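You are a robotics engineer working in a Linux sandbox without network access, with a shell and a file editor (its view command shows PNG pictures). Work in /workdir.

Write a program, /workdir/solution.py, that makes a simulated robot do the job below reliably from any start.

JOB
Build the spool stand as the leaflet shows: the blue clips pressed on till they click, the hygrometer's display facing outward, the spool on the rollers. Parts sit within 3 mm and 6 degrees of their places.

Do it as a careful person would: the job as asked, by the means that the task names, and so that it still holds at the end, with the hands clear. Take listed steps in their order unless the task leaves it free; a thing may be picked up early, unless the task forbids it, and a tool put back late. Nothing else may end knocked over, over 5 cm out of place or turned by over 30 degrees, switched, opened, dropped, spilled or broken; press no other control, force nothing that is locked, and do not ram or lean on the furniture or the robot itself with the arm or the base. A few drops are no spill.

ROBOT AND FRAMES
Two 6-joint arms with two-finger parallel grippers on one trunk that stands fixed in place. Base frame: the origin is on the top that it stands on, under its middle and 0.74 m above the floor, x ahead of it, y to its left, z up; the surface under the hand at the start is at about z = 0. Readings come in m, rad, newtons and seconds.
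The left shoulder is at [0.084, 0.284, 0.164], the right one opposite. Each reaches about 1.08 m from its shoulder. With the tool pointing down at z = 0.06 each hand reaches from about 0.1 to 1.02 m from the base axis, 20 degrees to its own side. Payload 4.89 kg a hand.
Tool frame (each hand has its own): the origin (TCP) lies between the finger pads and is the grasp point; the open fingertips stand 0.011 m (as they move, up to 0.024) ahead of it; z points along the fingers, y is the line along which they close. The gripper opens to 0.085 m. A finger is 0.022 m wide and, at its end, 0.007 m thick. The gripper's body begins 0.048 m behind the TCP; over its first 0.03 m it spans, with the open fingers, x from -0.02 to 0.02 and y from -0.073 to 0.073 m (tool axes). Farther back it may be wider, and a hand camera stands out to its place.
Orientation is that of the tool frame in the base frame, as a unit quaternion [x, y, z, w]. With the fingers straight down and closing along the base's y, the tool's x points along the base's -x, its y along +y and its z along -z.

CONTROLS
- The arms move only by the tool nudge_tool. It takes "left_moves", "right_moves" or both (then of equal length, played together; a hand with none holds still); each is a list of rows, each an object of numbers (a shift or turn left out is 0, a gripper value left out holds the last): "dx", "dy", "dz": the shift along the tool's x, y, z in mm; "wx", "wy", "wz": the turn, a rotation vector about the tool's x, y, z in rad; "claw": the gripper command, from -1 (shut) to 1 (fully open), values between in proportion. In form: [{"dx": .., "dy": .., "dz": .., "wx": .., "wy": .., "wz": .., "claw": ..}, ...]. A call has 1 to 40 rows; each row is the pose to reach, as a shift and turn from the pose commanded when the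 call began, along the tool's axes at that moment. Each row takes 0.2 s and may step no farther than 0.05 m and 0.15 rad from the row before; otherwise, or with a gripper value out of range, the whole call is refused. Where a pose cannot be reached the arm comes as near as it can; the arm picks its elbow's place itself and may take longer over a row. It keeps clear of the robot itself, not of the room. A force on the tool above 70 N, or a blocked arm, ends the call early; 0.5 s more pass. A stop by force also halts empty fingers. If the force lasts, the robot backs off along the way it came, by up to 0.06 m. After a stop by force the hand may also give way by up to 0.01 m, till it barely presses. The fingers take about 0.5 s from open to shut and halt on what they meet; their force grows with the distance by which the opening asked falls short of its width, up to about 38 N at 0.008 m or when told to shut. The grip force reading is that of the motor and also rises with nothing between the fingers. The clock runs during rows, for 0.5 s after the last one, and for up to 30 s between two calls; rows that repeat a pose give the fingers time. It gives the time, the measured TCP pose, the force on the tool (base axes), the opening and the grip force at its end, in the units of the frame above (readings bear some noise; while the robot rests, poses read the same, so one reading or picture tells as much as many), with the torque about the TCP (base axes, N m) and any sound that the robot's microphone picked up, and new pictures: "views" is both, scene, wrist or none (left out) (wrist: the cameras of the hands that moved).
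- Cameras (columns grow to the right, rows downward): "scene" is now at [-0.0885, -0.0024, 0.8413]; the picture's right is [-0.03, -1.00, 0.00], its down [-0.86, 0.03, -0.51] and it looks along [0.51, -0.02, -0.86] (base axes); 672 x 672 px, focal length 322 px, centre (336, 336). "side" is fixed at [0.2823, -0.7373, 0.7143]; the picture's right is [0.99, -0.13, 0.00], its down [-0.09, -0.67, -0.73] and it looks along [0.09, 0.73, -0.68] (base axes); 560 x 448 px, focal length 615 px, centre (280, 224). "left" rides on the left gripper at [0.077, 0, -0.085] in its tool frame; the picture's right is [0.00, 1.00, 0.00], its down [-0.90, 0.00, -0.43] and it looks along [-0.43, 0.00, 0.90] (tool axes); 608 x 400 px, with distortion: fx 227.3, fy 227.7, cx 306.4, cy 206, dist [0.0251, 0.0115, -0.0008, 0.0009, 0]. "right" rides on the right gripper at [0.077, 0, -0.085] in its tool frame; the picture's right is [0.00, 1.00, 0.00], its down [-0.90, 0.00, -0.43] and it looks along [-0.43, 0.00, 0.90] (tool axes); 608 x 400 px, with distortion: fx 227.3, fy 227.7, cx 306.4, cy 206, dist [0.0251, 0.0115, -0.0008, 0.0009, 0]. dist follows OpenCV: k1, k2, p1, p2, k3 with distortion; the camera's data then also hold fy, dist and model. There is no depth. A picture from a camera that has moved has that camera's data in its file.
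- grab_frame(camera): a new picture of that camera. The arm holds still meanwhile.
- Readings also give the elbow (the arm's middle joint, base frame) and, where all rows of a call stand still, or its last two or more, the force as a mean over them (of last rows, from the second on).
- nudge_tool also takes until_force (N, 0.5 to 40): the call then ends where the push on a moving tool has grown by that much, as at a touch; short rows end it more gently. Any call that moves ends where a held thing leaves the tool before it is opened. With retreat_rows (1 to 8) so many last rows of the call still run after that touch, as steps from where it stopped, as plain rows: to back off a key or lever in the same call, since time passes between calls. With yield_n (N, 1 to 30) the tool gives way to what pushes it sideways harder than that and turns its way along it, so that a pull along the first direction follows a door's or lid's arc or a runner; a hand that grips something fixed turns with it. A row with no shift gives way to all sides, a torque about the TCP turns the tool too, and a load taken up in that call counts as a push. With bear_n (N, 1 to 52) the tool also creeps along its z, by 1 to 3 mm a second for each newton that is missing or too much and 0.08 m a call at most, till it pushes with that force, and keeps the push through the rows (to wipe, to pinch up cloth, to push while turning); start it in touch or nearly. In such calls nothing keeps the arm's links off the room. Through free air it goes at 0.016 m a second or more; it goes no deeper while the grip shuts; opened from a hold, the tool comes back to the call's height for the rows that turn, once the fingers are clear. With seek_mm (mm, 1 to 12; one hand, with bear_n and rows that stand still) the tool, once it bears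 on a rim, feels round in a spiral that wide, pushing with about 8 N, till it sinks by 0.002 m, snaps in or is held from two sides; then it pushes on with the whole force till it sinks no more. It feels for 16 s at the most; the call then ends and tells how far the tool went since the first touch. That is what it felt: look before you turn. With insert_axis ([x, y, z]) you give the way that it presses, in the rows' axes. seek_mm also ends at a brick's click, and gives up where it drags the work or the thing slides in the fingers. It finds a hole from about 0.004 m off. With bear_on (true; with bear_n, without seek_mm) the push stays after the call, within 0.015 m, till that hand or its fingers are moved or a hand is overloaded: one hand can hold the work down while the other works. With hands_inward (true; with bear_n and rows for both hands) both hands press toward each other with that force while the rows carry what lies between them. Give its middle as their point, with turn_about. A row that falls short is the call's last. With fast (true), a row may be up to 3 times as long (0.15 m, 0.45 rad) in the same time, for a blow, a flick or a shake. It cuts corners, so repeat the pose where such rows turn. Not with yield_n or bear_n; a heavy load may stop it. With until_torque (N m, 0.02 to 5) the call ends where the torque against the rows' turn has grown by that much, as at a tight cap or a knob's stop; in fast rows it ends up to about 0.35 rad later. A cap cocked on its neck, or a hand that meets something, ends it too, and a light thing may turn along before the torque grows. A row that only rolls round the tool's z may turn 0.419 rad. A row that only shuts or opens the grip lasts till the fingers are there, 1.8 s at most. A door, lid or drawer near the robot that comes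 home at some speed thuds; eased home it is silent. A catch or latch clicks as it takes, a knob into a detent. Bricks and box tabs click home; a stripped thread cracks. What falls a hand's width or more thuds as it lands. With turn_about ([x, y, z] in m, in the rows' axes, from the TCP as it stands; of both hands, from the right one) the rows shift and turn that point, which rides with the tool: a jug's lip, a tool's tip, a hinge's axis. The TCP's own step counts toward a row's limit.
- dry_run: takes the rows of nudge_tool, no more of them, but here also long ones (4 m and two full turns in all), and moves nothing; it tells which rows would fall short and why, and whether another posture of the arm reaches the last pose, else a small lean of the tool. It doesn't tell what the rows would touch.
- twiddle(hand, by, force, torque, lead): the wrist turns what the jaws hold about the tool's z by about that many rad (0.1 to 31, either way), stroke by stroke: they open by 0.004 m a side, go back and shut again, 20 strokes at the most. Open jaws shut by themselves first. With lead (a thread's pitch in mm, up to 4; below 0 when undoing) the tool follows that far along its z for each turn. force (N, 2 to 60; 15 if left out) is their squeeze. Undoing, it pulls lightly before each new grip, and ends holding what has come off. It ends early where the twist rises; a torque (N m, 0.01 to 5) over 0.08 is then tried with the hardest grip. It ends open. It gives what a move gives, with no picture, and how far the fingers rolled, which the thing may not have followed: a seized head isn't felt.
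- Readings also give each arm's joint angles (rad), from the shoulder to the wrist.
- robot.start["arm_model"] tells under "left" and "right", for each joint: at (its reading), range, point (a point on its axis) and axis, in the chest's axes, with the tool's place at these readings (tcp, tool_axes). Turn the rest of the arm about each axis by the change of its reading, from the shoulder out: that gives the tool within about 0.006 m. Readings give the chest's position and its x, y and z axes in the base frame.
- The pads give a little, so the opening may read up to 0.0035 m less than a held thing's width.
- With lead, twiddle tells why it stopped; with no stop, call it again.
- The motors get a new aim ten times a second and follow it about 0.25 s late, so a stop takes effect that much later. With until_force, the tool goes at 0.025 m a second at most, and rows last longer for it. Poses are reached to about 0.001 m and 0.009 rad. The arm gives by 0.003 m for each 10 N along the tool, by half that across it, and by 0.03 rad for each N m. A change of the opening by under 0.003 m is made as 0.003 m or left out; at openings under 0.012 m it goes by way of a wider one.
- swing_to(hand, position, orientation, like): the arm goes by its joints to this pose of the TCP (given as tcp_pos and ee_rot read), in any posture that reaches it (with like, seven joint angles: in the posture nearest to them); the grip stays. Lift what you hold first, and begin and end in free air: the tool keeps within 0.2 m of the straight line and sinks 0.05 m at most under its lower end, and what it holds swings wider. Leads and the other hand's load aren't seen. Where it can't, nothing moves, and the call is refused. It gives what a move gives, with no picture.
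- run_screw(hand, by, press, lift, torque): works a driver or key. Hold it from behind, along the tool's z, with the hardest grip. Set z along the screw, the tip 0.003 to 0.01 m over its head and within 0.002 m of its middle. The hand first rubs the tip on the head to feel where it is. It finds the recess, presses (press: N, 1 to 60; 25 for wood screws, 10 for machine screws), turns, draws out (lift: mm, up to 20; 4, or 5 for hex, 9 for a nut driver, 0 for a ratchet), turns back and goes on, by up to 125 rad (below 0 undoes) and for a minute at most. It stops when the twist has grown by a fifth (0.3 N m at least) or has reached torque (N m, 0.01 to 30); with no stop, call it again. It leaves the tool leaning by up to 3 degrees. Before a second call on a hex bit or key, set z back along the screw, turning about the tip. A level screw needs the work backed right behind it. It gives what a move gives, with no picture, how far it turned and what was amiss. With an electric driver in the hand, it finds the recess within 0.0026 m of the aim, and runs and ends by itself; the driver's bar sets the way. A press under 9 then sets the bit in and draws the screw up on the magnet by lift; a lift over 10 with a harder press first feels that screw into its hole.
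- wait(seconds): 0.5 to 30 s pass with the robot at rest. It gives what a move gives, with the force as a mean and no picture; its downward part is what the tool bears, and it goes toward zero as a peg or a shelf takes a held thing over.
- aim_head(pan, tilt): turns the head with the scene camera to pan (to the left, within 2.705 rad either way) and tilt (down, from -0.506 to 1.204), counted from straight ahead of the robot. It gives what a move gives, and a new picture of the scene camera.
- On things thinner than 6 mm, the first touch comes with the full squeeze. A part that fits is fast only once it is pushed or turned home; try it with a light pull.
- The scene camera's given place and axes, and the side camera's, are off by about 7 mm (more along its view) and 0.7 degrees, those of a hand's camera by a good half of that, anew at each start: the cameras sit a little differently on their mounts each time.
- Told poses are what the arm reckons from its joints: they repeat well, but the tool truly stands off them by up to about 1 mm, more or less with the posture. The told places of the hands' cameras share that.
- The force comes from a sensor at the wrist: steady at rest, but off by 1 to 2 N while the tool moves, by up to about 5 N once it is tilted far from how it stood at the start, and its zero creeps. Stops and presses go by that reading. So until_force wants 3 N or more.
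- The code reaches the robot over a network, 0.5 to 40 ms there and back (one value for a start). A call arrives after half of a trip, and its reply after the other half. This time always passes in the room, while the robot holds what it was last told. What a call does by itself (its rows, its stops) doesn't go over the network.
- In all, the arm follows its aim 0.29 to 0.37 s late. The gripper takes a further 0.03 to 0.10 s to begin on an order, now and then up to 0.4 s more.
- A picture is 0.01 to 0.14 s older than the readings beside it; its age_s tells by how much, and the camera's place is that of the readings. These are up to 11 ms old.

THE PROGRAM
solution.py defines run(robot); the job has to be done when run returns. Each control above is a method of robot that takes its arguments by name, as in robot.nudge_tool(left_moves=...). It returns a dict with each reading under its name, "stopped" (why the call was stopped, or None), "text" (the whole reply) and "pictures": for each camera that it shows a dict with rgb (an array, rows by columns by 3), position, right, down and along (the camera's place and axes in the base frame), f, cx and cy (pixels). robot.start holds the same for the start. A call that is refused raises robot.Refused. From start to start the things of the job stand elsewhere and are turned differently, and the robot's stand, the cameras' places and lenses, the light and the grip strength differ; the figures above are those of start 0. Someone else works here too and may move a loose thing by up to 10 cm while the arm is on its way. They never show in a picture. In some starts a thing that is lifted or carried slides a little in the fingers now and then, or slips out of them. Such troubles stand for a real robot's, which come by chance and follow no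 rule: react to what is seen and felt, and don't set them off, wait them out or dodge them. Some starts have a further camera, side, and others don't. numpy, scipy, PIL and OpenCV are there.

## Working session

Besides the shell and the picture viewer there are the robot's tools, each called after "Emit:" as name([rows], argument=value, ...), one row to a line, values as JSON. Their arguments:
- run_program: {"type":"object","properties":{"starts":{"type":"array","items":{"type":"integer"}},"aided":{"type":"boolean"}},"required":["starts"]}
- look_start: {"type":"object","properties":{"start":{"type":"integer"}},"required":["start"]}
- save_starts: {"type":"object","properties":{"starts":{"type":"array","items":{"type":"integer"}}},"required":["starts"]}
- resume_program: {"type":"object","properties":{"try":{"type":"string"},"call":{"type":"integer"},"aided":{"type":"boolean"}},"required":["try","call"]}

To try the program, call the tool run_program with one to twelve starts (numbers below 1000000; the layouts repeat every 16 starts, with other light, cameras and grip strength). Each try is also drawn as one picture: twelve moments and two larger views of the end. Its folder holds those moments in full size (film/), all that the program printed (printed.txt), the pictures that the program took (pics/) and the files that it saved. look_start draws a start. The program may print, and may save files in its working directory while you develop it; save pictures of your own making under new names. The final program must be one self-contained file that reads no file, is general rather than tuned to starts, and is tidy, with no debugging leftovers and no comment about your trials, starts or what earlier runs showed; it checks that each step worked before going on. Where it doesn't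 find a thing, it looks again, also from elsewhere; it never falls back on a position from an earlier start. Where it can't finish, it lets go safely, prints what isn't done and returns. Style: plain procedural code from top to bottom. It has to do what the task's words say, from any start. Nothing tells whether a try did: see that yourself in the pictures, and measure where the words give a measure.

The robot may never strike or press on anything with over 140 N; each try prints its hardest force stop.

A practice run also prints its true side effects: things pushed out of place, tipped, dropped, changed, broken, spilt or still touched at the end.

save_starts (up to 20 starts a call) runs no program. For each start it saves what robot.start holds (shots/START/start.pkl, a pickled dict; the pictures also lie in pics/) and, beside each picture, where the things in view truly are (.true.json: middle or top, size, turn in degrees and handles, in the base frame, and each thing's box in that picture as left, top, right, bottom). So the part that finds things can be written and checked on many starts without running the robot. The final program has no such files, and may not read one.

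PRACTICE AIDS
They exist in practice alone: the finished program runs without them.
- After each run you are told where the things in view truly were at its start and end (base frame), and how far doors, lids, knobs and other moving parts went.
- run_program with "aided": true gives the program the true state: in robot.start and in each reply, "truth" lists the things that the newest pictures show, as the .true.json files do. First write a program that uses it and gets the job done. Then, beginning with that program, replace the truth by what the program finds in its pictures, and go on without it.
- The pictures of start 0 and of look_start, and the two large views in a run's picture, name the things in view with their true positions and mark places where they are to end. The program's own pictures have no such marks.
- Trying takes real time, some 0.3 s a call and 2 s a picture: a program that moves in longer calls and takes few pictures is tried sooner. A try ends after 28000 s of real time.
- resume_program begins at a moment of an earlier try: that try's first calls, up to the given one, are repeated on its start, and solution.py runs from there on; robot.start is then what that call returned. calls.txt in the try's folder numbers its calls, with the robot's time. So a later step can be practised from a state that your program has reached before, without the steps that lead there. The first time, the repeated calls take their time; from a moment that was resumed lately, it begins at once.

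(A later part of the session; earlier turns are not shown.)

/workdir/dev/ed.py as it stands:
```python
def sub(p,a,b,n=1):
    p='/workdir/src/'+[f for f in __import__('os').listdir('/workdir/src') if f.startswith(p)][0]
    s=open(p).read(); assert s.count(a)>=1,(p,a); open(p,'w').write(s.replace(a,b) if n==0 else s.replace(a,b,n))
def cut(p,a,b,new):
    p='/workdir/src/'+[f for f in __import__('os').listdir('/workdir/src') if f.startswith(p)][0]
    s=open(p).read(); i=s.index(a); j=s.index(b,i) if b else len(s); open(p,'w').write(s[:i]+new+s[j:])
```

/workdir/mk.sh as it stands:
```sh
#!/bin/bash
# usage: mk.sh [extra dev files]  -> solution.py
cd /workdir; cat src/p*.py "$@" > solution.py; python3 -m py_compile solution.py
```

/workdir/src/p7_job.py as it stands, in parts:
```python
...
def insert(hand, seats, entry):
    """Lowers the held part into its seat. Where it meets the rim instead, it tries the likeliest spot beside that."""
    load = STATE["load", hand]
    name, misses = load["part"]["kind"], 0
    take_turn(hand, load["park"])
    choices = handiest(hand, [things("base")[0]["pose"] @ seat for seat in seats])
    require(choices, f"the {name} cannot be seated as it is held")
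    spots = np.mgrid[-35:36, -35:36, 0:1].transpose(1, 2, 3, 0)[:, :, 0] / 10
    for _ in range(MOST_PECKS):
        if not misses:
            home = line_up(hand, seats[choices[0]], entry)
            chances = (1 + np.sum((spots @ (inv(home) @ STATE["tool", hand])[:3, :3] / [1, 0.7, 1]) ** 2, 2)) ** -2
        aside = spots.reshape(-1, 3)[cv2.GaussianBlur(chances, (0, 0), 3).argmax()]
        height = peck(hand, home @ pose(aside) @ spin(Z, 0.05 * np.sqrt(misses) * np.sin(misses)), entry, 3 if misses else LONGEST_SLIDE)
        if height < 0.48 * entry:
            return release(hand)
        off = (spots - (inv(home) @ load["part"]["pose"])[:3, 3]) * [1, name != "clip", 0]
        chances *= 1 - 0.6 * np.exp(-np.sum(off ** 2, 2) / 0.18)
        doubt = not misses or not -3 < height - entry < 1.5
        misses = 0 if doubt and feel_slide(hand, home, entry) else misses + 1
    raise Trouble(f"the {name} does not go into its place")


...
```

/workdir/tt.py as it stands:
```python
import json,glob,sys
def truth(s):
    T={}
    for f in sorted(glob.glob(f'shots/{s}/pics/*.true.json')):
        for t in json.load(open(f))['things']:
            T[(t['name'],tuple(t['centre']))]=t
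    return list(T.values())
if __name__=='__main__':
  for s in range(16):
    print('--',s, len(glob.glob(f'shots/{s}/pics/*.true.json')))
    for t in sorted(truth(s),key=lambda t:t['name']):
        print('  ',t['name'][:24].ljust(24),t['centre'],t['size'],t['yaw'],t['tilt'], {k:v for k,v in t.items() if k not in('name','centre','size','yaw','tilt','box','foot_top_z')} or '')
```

```bash
cd /workdir && python3 - <<'E'
exec(open('/workdir/dev/ed.py').read())
sub('p7','0.05 * np.sqrt(misses) * np.sin(misses)','0.3 * np.sin(misses)')
E
cat src/p0_head.py src/p2_arm.py src/p3_move.py
```

```text
"""Builds the spool stand of the leaflet: frames, rollers, clips, pod, hygrometer, eye, spool.

Lengths are in mm. A pose is a 4 x 4 matrix in the robot's base frame. Each part's own frame
has z up and x along the stand base, as the part sits in the finished stand.
"""
import itertools

import cv2
import numpy as np
from scipy.spatial.transform import Rotation

HANDS = ("left", "right")
SIDE = {"left": 1, "right": -1}
OTHER = {"left": "right", "right": "left"}
GOOD_FIT, SURE_FIT = 0.5, 0.7
MOST_TROUBLES = 20
X, Y, Z = np.eye(3)
STATE = {}
THINGS = []


class Trouble(Exception):
    """A step cannot go on as planned."""


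def require(condition, problem):
    if not condition:
        raise Trouble(problem)


# ---------------------------------------------------------------- poses

def pose(place=(0, 0, 0), turn=(0, 0, 0)):
    T = np.eye(4)
    T[:3, :3] = cv2.Rodrigues(np.array(turn, float))[0]
    T[:3, 3] = place
    return T


def spin(axis, degrees):
    return pose(turn=np.radians(degrees) * np.asarray(axis))


def spin_about(point, axis, degrees):
    return pose(point) @ spin(axis, degrees) @ pose(-np.asarray(point))


DOWN = spin(Y, 180)


def from_axes(place, y, z):
    T = pose(place)
    T[:3, :3] = np.column_stack([np.cross(y, z), y, z])
    return T


def inv(T):
    back = np.eye(4)
    back[:3, :3] = T[:3, :3].T
    back[:3, 3] = -T[:3, :3].T @ T[:3, 3]
    return back


def apply(T, points):
    return np.asarray(points) @ T[:3, :3].T + T[:3, 3]


def rotvec(T):
    return Rotation.from_matrix(T[:3, :3]).as_rotvec()


def raised(T, height):
    return pose(Z * height) @ T


def unit(v):
    return v / (np.linalg.norm(v, axis=-1, keepdims=True) + 1e-12)


def aligned(T, axis, direction, pivot=(0, 0, 0)):
    """Turns T about a point of its own, by the shortest way, till an axis of its own has this direction."""
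    now, point = T[:3, :3] @ axis, apply(T, pivot)
    return pose(point, unit(np.cross(now, direction)) * np.arccos(np.clip(now @ direction, -1, 1))) @ pose(-point) @ T


def between(A, B, share):
    step = inv(A) @ B
    return A @ pose(step[:3, 3] * share, rotvec(step) * share)


def distance(A, B):
    return np.linalg.norm(A[:3, 3] - B[:3, 3])


def angle(A, B):
    return np.degrees(np.linalg.norm(rotvec(inv(A) @ B)))


# ---------------------------------------------------------------- arms

UPPER_ARM, FOREARM, SHOULDER_OFFSET, WRIST_OFFSET, WRIST_LINK, TOOL_LENGTH = 425, 392, 138, 134, 100, 242
CAMERA_PLACE = np.array([77.0, 0.0, -85.0])
CAMERA_AXIS = unit(np.array([-0.43, 0.0, 0.903]))


def read_arms(start):
    """Takes each arm's foot and joint ranges from the start's arm model."""
    for hand in HANDS:
        model = start["arm_model"][hand]
        foot = np.array(start["chest position"]) + np.array(model["point"][0]) @ np.array(start["chest axes"])
        STATE["foot", hand] = 1000 * foot
        STATE["range", hand] = np.delete(np.array(model["range"]), 2, axis=0) + [0.08, -0.08]
        STATE["mount", hand], STATE["offset", hand], STATE["load", hand] = np.eye(4), np.zeros(3), None
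    note(start)
    for hand in HANDS:
        STATE["aim", hand] = STATE["tool", hand]


def note(reply):
    """Keeps the readings of a reply."""
    STATE["clicked"] = STATE.get("clicked") or "snap" in str(reply.get("heard"))
    for hand in HANDS:
        place = 1000 * np.array(reply[hand + "_tcp_pos"]) + STATE["offset", hand]
        STATE["tool", hand] = pose(place, Rotation.from_quat(reply[hand + "_ee_rot"]).as_rotvec())
        STATE["gap", hand] = 1000 * reply[hand + "_finger_gap"]
        STATE["force", hand] = np.array(reply[hand + "_force"])
        STATE["joints", hand] = np.delete(reply[hand + "_joint angles"], 2)
        if STATE["load", hand]:
            STATE["load", hand]["part"]["pose"] = STATE["tool", hand] @ STATE["load", hand]["held"]


def joints_for(hand, T):
    """The six joint angles that put the tool at T with the elbow up, or None."""
    s = SIDE[hand]
    wrist = T[:3, 3] - TOOL_LENGTH * T[:3, 2] - STATE["foot", hand]
    radius = np.hypot(wrist[0], wrist[1])
    if radius < WRIST_OFFSET + 15:
        return None
    heading = np.arctan2(wrist[1], wrist[0]) + s * np.arcsin(WRIST_OFFSET / radius)
    R = pose(turn=-heading * Z)[:3, :3] @ T[:3, :3]
    roll = np.arccos(np.clip(-s * R[1, 2], -1, 1))
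    pitch = np.arctan2(-R[0, 2], -R[2, 2])
    ahead = np.sqrt(radius ** 2 - WRIST_OFFSET ** 2) - WRIST_LINK * np.cos(pitch)
    up = wrist[2] + WRIST_LINK * np.sin(pitch)
    bend = (ahead ** 2 + up ** 2 - UPPER_ARM ** 2 - FOREARM ** 2) / (2 * UPPER_ARM * FOREARM)
    if abs(bend) > 0.96 or np.sin(roll) < 0.3:
        return None
    elbow = np.arccos(bend)
    shoulder = np.arctan2(ahead, up) - np.arctan2(FOREARM * np.sin(elbow), UPPER_ARM + FOREARM * np.cos(elbow))
    tool_x = (pose(turn=pitch * Y) @ pose(turn=s * roll * X))[:3, :3].T @ R[:, 0]
    q = np.array([-s * heading, shoulder, elbow, shoulder + elbow - pitch, roll, np.arctan2(tool_x[2], -tool_x[0])])
    limits = STATE["range", hand]
    return q if np.all((q > limits[:, 0]) & (q < limits[:, 1])) else None


def links(hand, q):
    """The frames of shoulder, upper arm, forearm, wrist and tool at joint angles q."""
    s = SIDE[hand]
    shoulder = pose(STATE["foot", hand], -s * q[0] * Z)
    upper = shoulder @ pose(turn=q[1] * Y)
    fore = upper @ pose(UPPER_ARM * Z, q[2] * Y)
    wrist = fore @ pose(FOREARM * Z, -q[3] * Y)
    flange = wrist @ pose((WRIST_LINK, -s * WRIST_OFFSET, 0), s * q[4] * X) @ pose(turn=q[5] * Y)
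    return shoulder, upper, fore, wrist, flange @ from_axes(-s * TOOL_LENGTH * Y, -s * Z, -s * Y)


def tool_at(hand, q):
    return links(hand, q)[-1]


def beads(a, b, radius):
    """Spheres (x, y, z, radius) that fill the capsule from a to b."""
    a, b = np.array(a, float), np.array(b, float)
    share = np.linspace(0, 1, 2 + int(np.linalg.norm(b - a) / (0.6 * radius)))[:, None]
    return np.column_stack([a + share * (b - a), np.full(len(share), radius)])


def moved(T, spheres):
    return np.column_stack([apply(T, spheres[:, :3]), spheres[:, 3]])


def link_spheres(s):
    side = -s * Y
    return (np.vstack([beads(-164 * Z, -90 * Z, 72), beads(-90 * Z, 10 * Z, 62), beads(0 * Z, 155 * side, 62)]),
            np.vstack([beads(SHOULDER_OFFSET * side, SHOULDER_OFFSET * side + UPPER_ARM * Z, 54),
                       beads(UPPER_ARM * Z, 150 * side + UPPER_ARM * Z, 62)]),
            np.vstack([beads(7 * side, 7 * side + FOREARM * Z, 44), beads(FOREARM * Z - 15 * side, FOREARM * Z + 90 * side, 42)]),
            beads(WRIST_OFFSET * side - 30 * X, WRIST_OFFSET * side + 70 * X, 42),
            beads(-(TOOL_LENGTH + 25) * Z, -150 * Z, 42))


LINK_SPHERES = {hand: link_spheres(SIDE[hand]) for hand in HANDS}
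HAND_SPHERES = np.vstack([beads(-150 * Z, -105 * Z, 40), beads((-18, -25, -82), (-18, 25, -82), 18),
                          beads((18, -25, -82), (18, 25, -82), 18), beads((0, -20, -69), (0, 20, -69), 21),
                          beads((82, -6, -95), (82, 6, -95), 27), beads((40, 0, -125), (75, 0, -110), 22)])
POLE = np.vstack([beads((-25, 0, 0), (-25, 0, 30), 55), beads((-25, 0, 60), (-190, 0, 850), 25)])


def tip_depth(gap):
    """How far the fingertips stand ahead of the TCP at this opening."""
    return np.sqrt(57 ** 2 - (gap / 2 - 5.3) ** 2) - 32.3


def finger_spheres(gap):
    key = "fingers", round(gap)
    if key not in STATE:
        tip, half = tip_depth(gap), gap / 2
        pad = [(x, y, z, 0.3) for x in np.linspace(-10.7, 10.7, 7) for y in (0.3, 3.5, 6.7) for z in (-0.3, -3, -6, -10, -15, -21, -28, -37)]
        one = np.vstack([pad, beads((0, 7, -11), (0, 9, -36), 5), beads((-6, 12, -44), (6, 12, -44), 9),
                         beads((-11, 28, -48), (11, 28, -48), 9)]) + [0, half, tip, 0]
        for x in (-10, 10):
            one = np.vstack([one, beads((x, half + 28, tip - 50), (x, 55, -80), 10), beads((x, half + 11, tip - 48), (x, 16, -75), 9)])
        STATE[key] = np.vstack([one, one * [1, -1, 1, 1]])
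    return STATE[key]


def arm_spheres(hand, q):
    """One array of spheres for each link, from the foot to the gripper's body and camera."""
    frames = links(hand, q)
    return [moved(T, spheres) for T, spheres in zip(frames, LINK_SPHERES[hand])] + [moved(frames[-1], HAND_SPHERES)]


def sphere_gap(a, b):
    square = (a[:, :3] ** 2).sum(1)[:, None] + (b[:, :3] ** 2).sum(1) - 2 * a[:, :3] @ b[:, :3].T
    return (np.sqrt(np.maximum(square, 0)) - a[:, 3:] - b[:, 3]).min()


# ---------------------------------------------------------------- room to move

FAR, WALL, OPEN = 40, 740, 85


def box_gap(box, points):
    """The points' distances from a box, below 0 inside it."""
    out = np.maximum(box["low"] - points, points - box["high"])
    return np.linalg.norm(np.maximum(out, 0), axis=1) + np.minimum(out.max(1), 0)


def gap_to(kind, T, spheres):
    """The least distance from the spheres to a thing at T, FAR at the most."""
    local = (spheres[:, :3] - T[:3, 3]) @ T[:3, :3]
    near = box_gap(KINDS[kind], local) - spheres[:, 3] < FAR
    if not near.any():
        return FAR
    local, radii = local[near], spheres[near, 3]
    gaps = np.min([np.maximum(depth_in(piece, local).max(1), box_gap(piece, local)) for piece in KINDS[kind]["pieces"]], axis=0)
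    gaps = np.max([gaps] + [-depth_in(hollow, local).max(1) for hollow in KINDS[kind].get("hollows", ())], axis=0)
    return min(FAR, (gaps - radii).min())


def room(hand, T, fingers, idle, obstacles):
    """With the tool at T: the gaps to the things, to the table and to the robot itself, all below 0 if out of reach.

    fingers are spheres in the tool's frame, and idle are the joint angles of the other arm.
    """
    q = joints_for(hand, T)
    if q is None:
        return np.full(3, -99.0)
    shoulder, upper, fore, wrist, flange, body = arm_spheres(hand, q)
    fingers = moved(T, fingers)
    end = np.vstack([flange, body, fingers[fingers[:, 3] > 8], fingers[::25]])
    key = "idle", hand, *np.round(idle, 2)
    if key not in STATE:
        STATE[key] = np.vstack([POLE] + arm_spheres(OTHER[hand], idle))
    robot = min(sphere_gap(np.vstack([wrist, end]), np.vstack([shoulder, upper])), sphere_gap(body, fore),
                sphere_gap(np.vstack([upper, fore, wrist, end]), STATE[key]))
    spheres = np.vstack([np.vstack([upper, fore, wrist, flange]) + [0, 0, 0, 10], body + [0, 0, 0, 4], fingers])
    near = min([WALL - (spheres[:, 0] + spheres[:, 3]).max(), FAR] + [gap_to(one["kind"], one["pose"], spheres) for one in obstacles])
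    return np.array([near, (spheres[:, 2] - spheres[:, 3]).min(), robot - 26])


def skin_spheres(kind):
    points = np.vstack([KINDS[kind]["edges"][::4, 0], KINDS[kind]["faces"][::3, 0]])
    return np.column_stack([points, np.ones(len(points))])


def grip_spheres(gap, kind, held):
    """Spheres in the tool's frame for the fingers and the part that they hold."""
    return np.vstack([finger_spheres(gap), moved(held, skin_spheres(kind))])


def as_things_are(hand, gap):
    """The last three arguments of room for the hand with what it holds, the other arm being where it is."""
    load = STATE["load", hand]
    spheres = grip_spheres(STATE["gap", hand], load["part"]["kind"], load["held"]) if load else finger_spheres(gap)
    return spheres, STATE["joints", OTHER[hand]], others(load and load["part"])


def room_now(hand, T, gap=OPEN):
    return room(hand, T, *as_things_are(hand, gap))


# ---------------------------------------------------------------- moving

def rows_for(hand, poses, gap=None):
    """The poses as shifts and turns from the commanded pose; the turns run on past a half turn."""
    rows, last = [], np.zeros(3)
    for T in poses:
        step = inv(STATE["aim", hand]) @ T
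        turn = rotvec(step)
        last = min((turn, turn - 2 * np.pi * unit(turn)), key=lambda choice: np.linalg.norm(choice - last))
        rows.append(dict(zip(("dx", "dy", "dz", "wx", "wy", "wz"), map(float, [*step[:3, 3], *last]))))
        if gap is not None:
            rows[-1]["claw"] = float(np.clip(2 * gap / OPEN - 1, -1, 1))
    return {hand + "_moves": rows}


def send(hand, poses, gap=None, pressing=False, **options):
    """One call that moves a hand through the poses. It keeps track of the commanded pose and of the load."""
    try:
        reply = STATE["robot"].nudge_tool(**rows_for(hand, poses, gap), **options)
    except STATE["robot"].Refused as refusal:
        raise Trouble(f"a move was refused: {refusal}")
    note(reply)
    tool, load = STATE["tool", hand], STATE["load", hand]
    aim = min(poses, key=lambda T: distance(T, tool) + angle(T, tool)) if reply["stopped"] else poses[-1]
    lead = inv(tool) @ aim
    STATE["aim", hand] = aim if pressing and not reply["stopped"] else tool @ pose(lead[:3, 3].clip(-0.55, 0.55), rotvec(lead).clip(-0.005, 0.005))
    if load and STATE["gap", hand] < load["width"] - 5:
        STATE["load", hand], load["part"]["fell"] = None, True
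        lose(load["part"])
        raise Trouble(f"the {load['part']['kind']} left the fingers")
    return reply


def lose(thing):
    thing["last"], thing["seat"] = middle_of(thing["kind"], thing["pose"]), None
    set_pose(thing, None)


def straight(A, B, step=35):
    count = int(np.ceil(max(distance(A, B) / step, angle(A, B) / 7)))
    return [between(A, B, (i + 1) / count) for i in range(count)]


def sweep(hand, A, B):
    """The poses on the way from A to B by the joints, or None."""
    a, b = joints_for(hand, A), joints_for(hand, B)
    if a is None or b is None:
        return None
    rough = [tool_at(hand, q) for q in np.linspace(a, b, 9)]
    count = int(np.ceil(8 * max(max(distance(*pair) / 35, angle(*pair) / 7) for pair in zip(rough, rough[1:]))))
    return [tool_at(hand, q) for q in np.linspace(a, b, count + 1)[1:]]


def follow(hand, poses, gap=None, **options):
    """Moves through the poses and comes to rest. Tells whether the hand got through unhindered."""
    poses = poses + [poses[-1] if poses else STATE["aim", hand]] * 2
    while poses:
        count = len(list(itertools.takewhile(lambda T: angle(STATE["aim", hand], T) < 100, poses[:40])))
        if send(hand, poses[:count], gap, **options)["stopped"] or distance(STATE["tool", hand], poses[count - 1]) > 8:
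            return False
        poses = poses[count:]
    return True


def slide(hand, T, step=12, gap=None, **options):
    return follow(hand, straight(STATE["aim", hand], T, step), gap, **options)


def set_gap(hand, gap):
    send(hand, [STATE["aim", hand]] * 3, gap)


def reachable(hand, poses):
    """Asks the robot whether its arm can pass through the poses."""
    fewer = poses[::-1 - len(poses) // 40][::-1]
    try:
        return not poses or "fall short" not in STATE["robot"].dry_run(**rows_for(hand, fewer))["text"]
    except STATE["robot"].Refused:
        return False


def round_the_base(poses, laps):
    """Bends a path so that the fingertips run level and beside the base, and come over it only from its nearer long side."""
    base, tip, half = things("base")[0]["pose"], pose(22 * Z), np.array([150, 75, 1])
    ends = [apply(inv(base) @ T, 22 * Z) / half for T in (poses[0], poses[-1])]
    first, last = (complex(x, y if max(abs(x), abs(y)) > 1 else np.copysign(1, y)) for x, y, _ in ends)
    turn = np.log(last / first)
    curve = first * np.exp(np.linspace(0, turn - 2j * np.pi * laps * np.sign(turn.imag), len(poses)))
    curve /= np.maximum(abs(curve.real), abs(curve.imag)).clip(max=1)
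    places = apply(base, half * np.column_stack([curve.real, curve.imag, np.linspace(ends[0][2], ends[1][2], len(poses))]))
    stops = poses[:1] + [pose(place, rotvec(T)) @ inv(tip) for place, T in zip(places, poses)] + poses[-1:]
    return sum((straight(*pair, 40) for pair in zip(stops, stops[1:]) if distance(*pair) + angle(*pair) > 0.1), [])


def ways_to(hand, A, B):
    """Paths from A to B, the best first, each as its rise, its crossing and its descent.

    A clip is not carried over the stand if that can be helped: the fingers could not get it out from under a roller.
    """
    if distance(A, B) < 60 and angle(A, B) < 25:
        yield straight(A, B, 15), [], []
    for laps, height in itertools.product((0, 1), (120, 160, 220)) if "clip" in [part["kind"] for part in loads()] else ():
        a, b = (raised(T, max(0, height - T[2, 3])) for T in (A, B))
        crossing = sweep(hand, a, b)
        if crossing:
            yield straight(A, a, 25), round_the_base([a] + crossing, laps), straight(b, B, 25)
    rng = np.random.default_rng(0)
    middles = [[]] + [[pose((rng.uniform(300, 520), SIDE[hand] * rng.uniform(-50, 450), rng.uniform(220, 420)))
                       @ spin(Z, rng.uniform(-120, 120)) @ DOWN] for _ in range(25)]
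    for middle in middles:
        for height in (0, 120, 160, 200, 250, 320) if not middle else (0, 160, 260):
            stops = [raised(A, max(0, height - A[2, 3]))] + middle + [raised(B, max(0, height - B[2, 3]))]
            legs = [sweep(hand, *pair) for pair in zip(stops, stops[1:])]
            if None not in legs:
                yield straight(A, stops[0], 25), sum(legs, []), straight(stops[-1], B, 25)


def clear_ways(hand, A, B, *setting):
    """The paths from A to B that keep clear of everything and cross above the small things."""
    need = np.minimum(np.minimum(room(hand, A, *setting), room(hand, B, *setting)) - 1, [12, 10, 12])
    above = np.maximum(need, [need[0], 80 if distance(A, B) > 60 else 0, need[2]])
    for rise, crossing, descent in ways_to(hand, A, B):
        if (all(np.all(room(hand, T, *setting) >= above) for T in crossing[2:-2][::-1])
                and all(np.all(room(hand, T, *setting) >= need) for T in rise + crossing[:2] + crossing[2:][-2:] + descent)):
            yield rise + crossing + descent


def travel(hand, T, gap=OPEN):
    """Takes the hand to T by a clear path. Tells whether there was one."""
    for way in itertools.islice(clear_ways(hand, STATE["aim", hand], T, *as_things_are(hand, gap)), 8):
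        if reachable(hand, way):
            require(follow(hand, way, None if STATE["load", hand] else gap), f"the {hand} hand was held up on its way")
            return True
    return False


def parked(hand, choice=0):
    """Where an idle hand waits: out to the side, or high up ahead."""
    s = SIDE[hand]
    return [pose((250, s * 760, 330)) @ spin(Z, s * 80) @ DOWN, pose((470, s * 330, 480)) @ DOWN][choice]


def take_turn(hand, choice=0):
    """Gets the other hand out of this one's way."""
    idle = OTHER[hand]
    if distance(STATE["tool", idle], parked(idle, choice)) > 10:
        if choice:
            take_turn(idle)
        require(travel(idle, parked(idle, choice)), f"the {idle} hand cannot get out of the way")
```

```bash
cd /workdir && cat src/p6_plan.py; cat dev/pl.py; cat dev/wrap.py; cat dev/sm.sh
```

```text
# ---------------------------------------------------------------- choosing grasps

HOVER, MOST_LEAN = 60, 62
LEAST_ROOM, AMPLE_ROOM = np.array([0.6, 0.7, 2]), np.array([4, 2, 16])


def grasps(kind):
    """The ways to hold a part, each with the tool's pose in the part's frame."""
    if ("grasps", kind) not in STATE:
        STATE["grasps", kind] = [
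            {"tool": spin_about(point, axis, quarter + degrees) @ from_axes(point, side * axis, np.roll(axis, 1))
             @ pose((aside, 0, ahead - tip_depth(width))), "axis": axis, "point": point, "width": width,
             "opening": width + spare, "cost": cost + 2 * (7 - ahead) + abs(aside) + (14 - spare)}
            for (axis, width, point, cost), quarter, degrees, side, (ahead, aside), spare in itertools.product(
                KINDS[kind]["grips"], (0, 90, 180, 270), (0, 10, 20, 30, 38, 45, 52, 60, 70, 80), (1, -1),
                ((7, 0), (4, 0), (1.5, 6), (1.5, -6), (1, 8.5), (1, -8.5), (-3.4, 0), (-4.4, 0)), (14, 8))]
    return STATE["grasps", kind]


def lean(T):
    return np.degrees(np.arccos(np.clip(-T[2, 2], -1, 1)))


def tightness(hand, idle, part, T, held, width, opening, slack=0):
    """What the lack of room costs where the hand takes or leaves a part at T; infinite if there is too little."""
    tool, around = T @ inv(held), others(part)
    least = room(hand, tool, finger_spheres(width), idle, around)
    for height in (0, 12, 30, HOVER):
        if np.any(least < LEAST_ROOM - slack):
            break
        least = np.minimum(least, room(hand, raised(tool, height), finger_spheres(opening), idle, around + [{**part, "pose": T}]))
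    return np.inf if np.any(least < LEAST_ROOM - slack) else np.maximum(AMPLE_ROOM - least, 0) @ [2, 3, 1]


def handy(part, T, grasp):
    """A quick test of a grasp with the part at T: the tool does not lean too far, and the hand is clear of table and things."""
    tool = T @ grasp["tool"]
    if lean(tool) > MOST_LEAN:
        return False
    spheres = moved(tool, np.vstack([finger_spheres(grasp["width"]), HAND_SPHERES]))
    return (spheres[:, 2] - spheres[:, 3]).min() > 0.7 and all(gap_to(one["kind"], one["pose"], spheres) > 0.6 for one in others(part))


def connected(hand, park, part, grasp, source, target):
    """Whether the hand has a clear way to the part at the source pose, and on with it to the target."""
    start, idle = parked(hand) if park else STATE["aim", hand], joints_for(OTHER[hand], parked(OTHER[hand], park))
    first, second = raised(source @ grasp["tool"], HOVER), raised(target @ grasp["tool"], 35)
    loaded = grip_spheres(grasp["width"], part["kind"], inv(grasp["tool"]))
    return (next(clear_ways(hand, start, first, finger_spheres(grasp["opening"]), idle, others(part) + [{**part, "pose": source}]), None) is not None
            and next(clear_ways(hand, first, second, loaded, idle, others(part)), None) is not None)


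def repeating(part, hand, grasp, source):
    """What it costs that grasps like this one were tried before; infinite after two tries in this very place."""
    T = source @ grasp["tool"]
    alike = [U for used, tool, U in part["tried"] if used == hand and angle(tool, grasp["tool"]) < 45]
    return np.inf if sum(distance(T, U) < 25 and angle(T, U) < 25 for U in alike) > 1 else 10 * len(alike)


def plan_move(part, source, targets):
    """The best hand and grasp that take a part from the source pose to one of the targets, or None."""
    options, targets = [], [raised(target, 1.2) for target in targets]
    for grasp in grasps(part["kind"]):
        fitting = [i for i, target in enumerate(targets) if max(lean(source @ grasp["tool"]), lean(target @ grasp["tool"])) < MOST_LEAN]
        for index in fitting if fitting and handy(part, source, grasp) else ():
            leans = np.array([lean(source @ grasp["tool"]), lean(targets[index] @ grasp["tool"])])
            for hand, park in itertools.product(HANDS, (0, 1)):
                waiting = distance(STATE["tool", hand], parked(hand)) < 10
                options.append((grasp["cost"] + leans @ leans / 100 + 8 * park + 3 * waiting, grasp, index, hand, park))
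    best, blocked = {"cost": np.inf}, []
    for cost, grasp, index, hand, park in sorted(options, key=lambda option: option[0]):
        ends = [joints_for(hand, T @ grasp["tool"]) for T in (source, targets[index])] if cost < best["cost"] else [None]
        if any(q is None for q in ends) or blocked.count((hand, park)) > 5 or not handy(part, targets[index], grasp):
            continue
        cost += abs(ends[0] - ends[1]).max() + repeating(part, hand, grasp, source)
        idle = joints_for(OTHER[hand], parked(OTHER[hand], park))
        for T, opening in ((source, grasp["opening"]), (targets[index], grasp["width"] + 8)):
            if cost < best["cost"]:
                cost += tightness(hand, idle, part, T, inv(grasp["tool"]), grasp["width"], opening)
        if cost < best["cost"] and connected(hand, park, part, grasp, source, targets[index]):
            best = {"cost": cost, "grasp": grasp, "index": index, "hand": hand, "park": park}
        elif cost < best["cost"]:
            blocked.append((hand, park))
    return best if "hand" in best else None


def free_spots(part):
    """The three roomiest bare spots of the table in front of the robot, well apart."""
    spots = np.mgrid[180:521:20, -460:521:20, 10:11].reshape(3, -1).T
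    gaps = np.min([box_gap(KINDS[other["kind"]], apply(inv(other["pose"]), spots)) for other in others(part)], axis=0)
    chosen = []
    for index in np.argsort(0.12 * np.linalg.norm((spots - [350, 0, 0]) * [2, 1, 0], axis=1) - np.minimum(gaps, 130)):
        if gaps[index] > KINDS[part["kind"]]["radius"] + 12 and all(np.linalg.norm(spots[index] - spot) > 120 for spot in chosen):
            chosen.append(spots[index])
    return chosen[:3]


def plan_detour(part, targets):
    """A move to a resting pose from which the part can be seated, or else one that at least turns it over."""
    name, now, second_best = part["kind"], up_of(part["pose"]), (None, None)
    for spot, up in itertools.product(free_spots(part), KINDS[name]["ups"]):
        rests = [resting(name, up, yaw, spot) for yaw in range(0, 360, 45)]
        while rests and up[2] != -1 and (name, up[2]) != ("clip", 1):
            plan = plan_move(part, part["pose"], rests)
            if plan is None:
                break
            rest = rests.pop(plan["index"])
            if plan_move(part, rest, targets):
                return plan, rest
            if second_best[0] is None and up @ now < 1:
                second_best = plan, rest
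    return second_best


exec(open('/workdir/dev/rp.py').read())
import tt
def setup(s):
    reset(); st=pickle.load(open(f'shots/{s}/start.pkl','rb')); read_arms(st)
    for h in HANDS: STATE['tool',h]=STATE['aim',h]=parked(h); STATE['joints',h]=joints_for(h,parked(h))
    N={'clip':'clip','frame':'frame','roller':'roller','pod':'pod','hygrometer':'hygrom','eye':'filament eye','spool':'sample spool','base':'base','leaflet':'leaflet'}
    for t in tt.truth(s):
        for k,n in N.items():
            if n in t['name']:
                c=1000*np.array(t['centre']); yaw=t['yaw']+(90 if k in('leaflet','eye') else 0)
                T=resting(k,KINDS[k]['ups'][0],yaw,c,KINDS[k].get('stands',0))
                if k=='roller': T=resting(k,Z,yaw+90 if t['size'][0]>t['size'][1] else yaw,c,14)
                if not any(distance(T,o['pose'])<3 for o in things(k)): add_thing(k,T)
    add_rests()
if __name__=='__main__':
  for s in map(int,sys.argv[1:]):
    setup(s); base=things('base')[0]; out=[]; t0=time.time()
    for name,seat,entry in STEPS:
        loose=[p for p in things(name) if p['seat'] is None]
        if not loose: out.append(name+':none'); continue
        part=min(loose,key=lambda p:distance(p['pose'],base['pose']@seat)); homes=[base['pose']@o for o in twins(name,seat)]
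        p=plan_move(part,part['pose'],homes); tag=''
        if p is None: p,rest=plan_detour(part,homes); tag='DETOUR'
        out.append(f"{name[:3]}:{tag}"+(f"{p['hand'][0]}{p['park'] or ''}/{p['cost']:.0f}/{lean(part['pose']@p['grasp']['tool']):.0f}" if p else 'FAIL'))
        part['seat']=seat; set_pose(base,base['pose'])
    print(s,round(time.time()-t0),' '.join(out),flush=True)


# ======== dev wrapper
import pickle, time, sys, warnings
warnings.simplefilter('ignore')
np.set_printoptions(precision=2, suppress=True, linewidth=200)
class Spy:
    def __init__(s, robot):
        s.r = robot; s.start = robot.start; s.Refused = robot.Refused; s.log = [('start', {}, s.slim(robot.start))]
    def slim(s, r):
        r = dict(r); r['pictures'] = {k: {a: (cv2.imencode('.png', b)[1] if a == 'rgb' else b) for a, b in p.items()} for k, p in r.get('pictures', {}).items()}; return r
    def __getattr__(s, name):
        def call(**kw):
            r = getattr(s.r, name)(**kw); s.log.append((name, kw, s.slim(r)))
            if r.get('heard') or (r.get('stopped') and 'until_force' not in kw) or (r.get('stopped') and 'left' in r['stopped'][20:]): say('  REPLY', r.get('heard'), r.get('stopped'))
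            return r
        return call
_run = run
def run(robot):
    spy = Spy(robot)
    try: _run(spy)
    finally: pickle.dump(spy.log, open('log.pkl', 'wb'))
LOG = []
def fmt(T): return str(np.r_[T[:3, 3], Rotation.from_matrix(T[:3, :3]).as_euler('ZYX', degrees=True)].round(1))
def say(*a):
    with open('dev.txt', 'a') as f: print(len(STATE['robot'].log) - 1, *a, file=f)
def spy_on(name, after):
    f = globals()[name]
    def g(*a, **k):
        r = f(*a, **k); after(r, *a, **k); return r
    globals()[name] = g
def near_truth(th):
    N = {'clip':'clip','frame':'frame','roller':'roller','pod':'pod','hygrometer':'hygrom','eye':'filament eye','spool':'sample spool','base':'base','leaflet':'leaflet'}
    for name, kw, r in STATE['robot'].log[::-1]:
        if name == 'grab_frame':
            c = [t for t in r.get('truth', []) if N[th['kind']] in t['name']]
            if not c or th['pose'] is None: return ''
            m = middle_of(th['kind'], th['pose']); t = min(c, key=lambda t: np.linalg.norm(1000 * np.array(t['centre']) - m))
            return f"err {(m - 1000 * np.array(t['centre'])).round(1)} y{t['yaw']} t{t['tilt']}"
LAST = {}
spy_on('agreement', lambda r, *a: LAST.update(a=round(r, 2)))
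spy_on('best_pose', lambda r, th, v, g: r[1] > 0.3 and say('   best', th['kind'], len(v), fmt(r[0]), round(r[1], 2)))
spy_on('calibrate', lambda r, h, b: say('calib', h, bool(r), STATE['mount', h][:3, 3], np.degrees(rotvec(STATE['mount', h])), STATE['offset', h], fmt(b['pose'])))
spy_on('inspect', lambda r, th: say('inspect', th['kind'], fmt(th['pose']), near_truth(th)))
spy_on('refit', lambda r, th, *a: say('  refit', th['kind'], fmt(th['pose']), LAST['a'], near_truth(th)))
spy_on('lower', lambda r, h, T, f: say('  lower', f, None if r is None else round(r, 1), (STATE['tool', h][:2, 3] - T[:2, 3]).round(1)))
spy_on('seated', lambda r, p, home, v: say('  seated', p['kind'], r, LAST['a'], near_truth({**p, 'pose': home})))
spy_on('plan_move', lambda r, p, s, t: (len(t) < 3 and s is p['pose'] and sys._getframe(2).f_code.co_name == 'fetch') and say('plan', p['kind'], r and (r['hand'], r['park'], round(r['cost']), r['grasp']['width'], round(lean(s @ r['grasp']['tool'])))))
spy_on('pick', lambda r, p, plan, v: say('  picked gap', round(STATE['gap', plan['hand']], 1)))
spy_on('press', lambda r, *a: say('  pressed'))
_rl = refit_load
def refit_load(h, v):
    a = STATE['load', h]['held']; _rl(h, v); b = STATE['load', h]['held']; k = STATE['load', h]['part']
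    say('  in hand', (middle_of(k['kind'], b) - middle_of(k['kind'], a)).round(1), np.degrees(rotvec(b @ inv(a))).round(1), round(agreement(k, k['pose'], [v], 3), 2), near_truth(k))
_T = Trouble
class Trouble(Exception):
    def __init__(s, m):
        super().__init__(m); say('TROUBLE', m, LAST.get('a'))
_look = look
def look(h):
    import copy
    v = _look(h); STATE['robot'].log[-1][2]['dev'] = copy.deepcopy(dict(things=THINGS, state={k: x for k, x in STATE.items() if k[0] in ('mount', 'offset', 'load', 'calibrated', 'wood', 'tool', 'gap', 'joints')}, caller=sys._getframe(1).f_code.co_name))
    return v
spy_on('plan_detour', lambda r, p, t: say('detour', r[0] and (r[0]['hand'], r[0]['park'], round(r[0]['cost']), r[0]['grasp']['width'], fmt(r[1]))))
spy_on('is_gone', lambda r, th, v: (r or th['seat'] is not None) and say('  gone?', th['kind'], r, LAST.get('a')))
spy_on('feel_slide', lambda r, h, *a: say('  felt', round(r, 1)))
#!/bin/bash
# one-line summaries of dev.txt
for d in "$@"; do echo -n "$d: "; grep -v "   best" $d/dev.txt | awk '/lower 3.5/{n++; printf "%s ",$4} /lower 10/{printf "(%s) ",$4} /  felt/{printf "f%s ",($3=="0"?"":"SLID"$3)} /seated/{printf "%s=%s%s | ",substr($3,1,4),$5,($4=="True"?"":"NO")} /lower 4 /{printf "p%s | ", $4} /TROUBLE/{printf "\n   T@%s %s %s %s %s %s; ",$1,$4,$5,$6,$7,$8} /^[0-9]* detour/{printf "D "} /gone\? .* True/{printf "GONE-%s ",$3}'; echo; done
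```

```bash
cd /workdir && ./mk.sh dev/wrap.py && (timeout 560 python3 dev/pl.py 0 1 2 3 4 5 6 7 > /tmp/pl0.txt 2>&1 & timeout 560 python3 dev/pl.py 13 8 9 10 11 12 14 15 > /tmp/pl1.txt 2>&1; wait); cat /tmp/pl0.txt /tmp/pl1.txt
```

```text
0 25 fra:l/4/0 fra:l/4/0 rol:r/9/0 rol:r/10/0 cli:r/68/38 cli:l/69/45 cli:l/68/38 cli:l/69/45 pod:l/3/0 hyg:r/6/0 eye:r/12/20 spo:r/4/0
1 17 fra:l/4/0 fra:l/4/0 rol:l/10/0 rol:l/10/0 cli:l/71/30 cli:r/68/38 cli:l/68/38 cli:l/68/38 pod:r/30/20 hyg:r/3/0 eye:r/7/10 spo:l/4/0
2 18 fra:l/4/0 fra:l/4/0 rol:r/10/0 rol:l/10/0 cli:l/71/30 cli:l/68/38 cli:r/71/30 cli:r1/76/38 pod:r/4/0 hyg:l/5/0 eye:l1/13/0 spo:r/4/0
3 16 fra:l/4/0 fra:l/4/0 rol:l/10/0 rol:r/10/0 cli:l/70/45 cli:l/68/38 cli:l/68/38 cli:r/68/38 pod:r/4/0 hyg:r/10/10 eye:r/3/0 spo:r/4/0
4 28 fra:l/4/0 fra:l/4/0 rol:l/10/0 rol:l/10/0 cli:r/75/30 cli:l/67/38 cli:l/67/38 cli:DETOURr1/19/0 pod:r/9/10 hyg:r/3/0 eye:r/8/10 spo:r/4/0
5 32 fra:l/4/0 fra:l/4/0 rol:r/10/0 rol:r/10/0 cli:DETOURl/34/0 cli:l/68/38 cli:DETOURl/29/20 cli:DETOURr1/19/0 pod:r/4/0 hyg:r/11/10 eye:r/17/20 spo:r/4/0
6 22 fra:l/4/0 fra:l/4/0 rol:r/10/0 rol:r/10/0 cli:DETOURl/16/0 cli:l/68/38 cli:r/67/38 cli:l/67/38 pod:r/30/30 hyg:l/4/0 eye:r/7/10 spo:r/4/0
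7 20 fra:l/4/0 fra:l/4/0 rol:l/10/0 rol:l/10/0 cli:l/68/38 cli:DETOURl/11/0 cli:l/68/38 cli:r/67/38 pod:l/14/10 hyg:l/4/0 eye:l1/12/0 spo:l/4/0
13 39 fra:l/4/0 fra:l/4/0 rol:l/10/0 rol:l/10/0 cli:DETOURl/11/0 cli:r/70/38 cli:DETOURl/22/0 cli:l/71/38 pod:l/4/0 hyg:l/5/0 eye:r/6/10 spo:r/4/0
8 22 fra:l/4/0 fra:l/4/0 rol:r/10/0 rol:r/10/0 cli:l/71/45 cli:DETOURl/10/0 cli:l/68/38 cli:DETOURr1/19/0 pod:r/9/10 hyg:r/7/10 eye:r/18/20 spo:l/4/0
9 21 fra:r/4/0 fra:r/4/0 rol:r/10/0 rol:r/10/0 cli:r/68/38 cli:DETOURl/11/0 cli:r/68/38 cli:r/68/38 pod:l/3/0 hyg:r/5/0 eye:l1/14/10 spo:r/4/0
10 15 fra:l/4/0 fra:l/4/0 rol:l/10/0 rol:l/10/0 cli:r/68/38 cli:l/68/38 cli:l/68/38 cli:l/71/30 pod:r/9/10 hyg:l1/14/10 eye:r/4/0 spo:l/4/0
11 20 fra:l/4/0 fra:l/4/0 rol:l/10/0 rol:l/10/0 cli:l/67/38 cli:l/68/38 cli:r/73/30 cli:DETOURl/30/10 pod:l/3/0 hyg:l/4/0 eye:r/18/20 spo:r/4/0
12 23 fra:l/4/0 fra:l/4/0 rol:r/10/0 rol:r/10/0 cli:r/69/38 cli:r/68/38 cli:r/68/38 cli:DETOURr1/19/0 pod:r/4/0 hyg:l/3/0 eye:r/6/10 spo:r/3/0
14 26 fra:l/4/0 fra:l/4/0 rol:r/10/0 rol:l/10/0 cli:DETOURl/19/0 cli:l/68/38 cli:l/71/38 cli:DETOURr1/19/0 pod:r/4/0 hyg:r/4/0 eye:r/18/20 spo:l/4/0
15 22 fra:l/4/0 fra:l/4/0 rol:l/10/0 rol:l/10/0 cli:l/69/38 cli:l/68/38 cli:l/68/38 cli:DETOURr1/33/10 pod:l/4/0 hyg:r/5/0 eye:r/13/10 spo:l/4/0
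```

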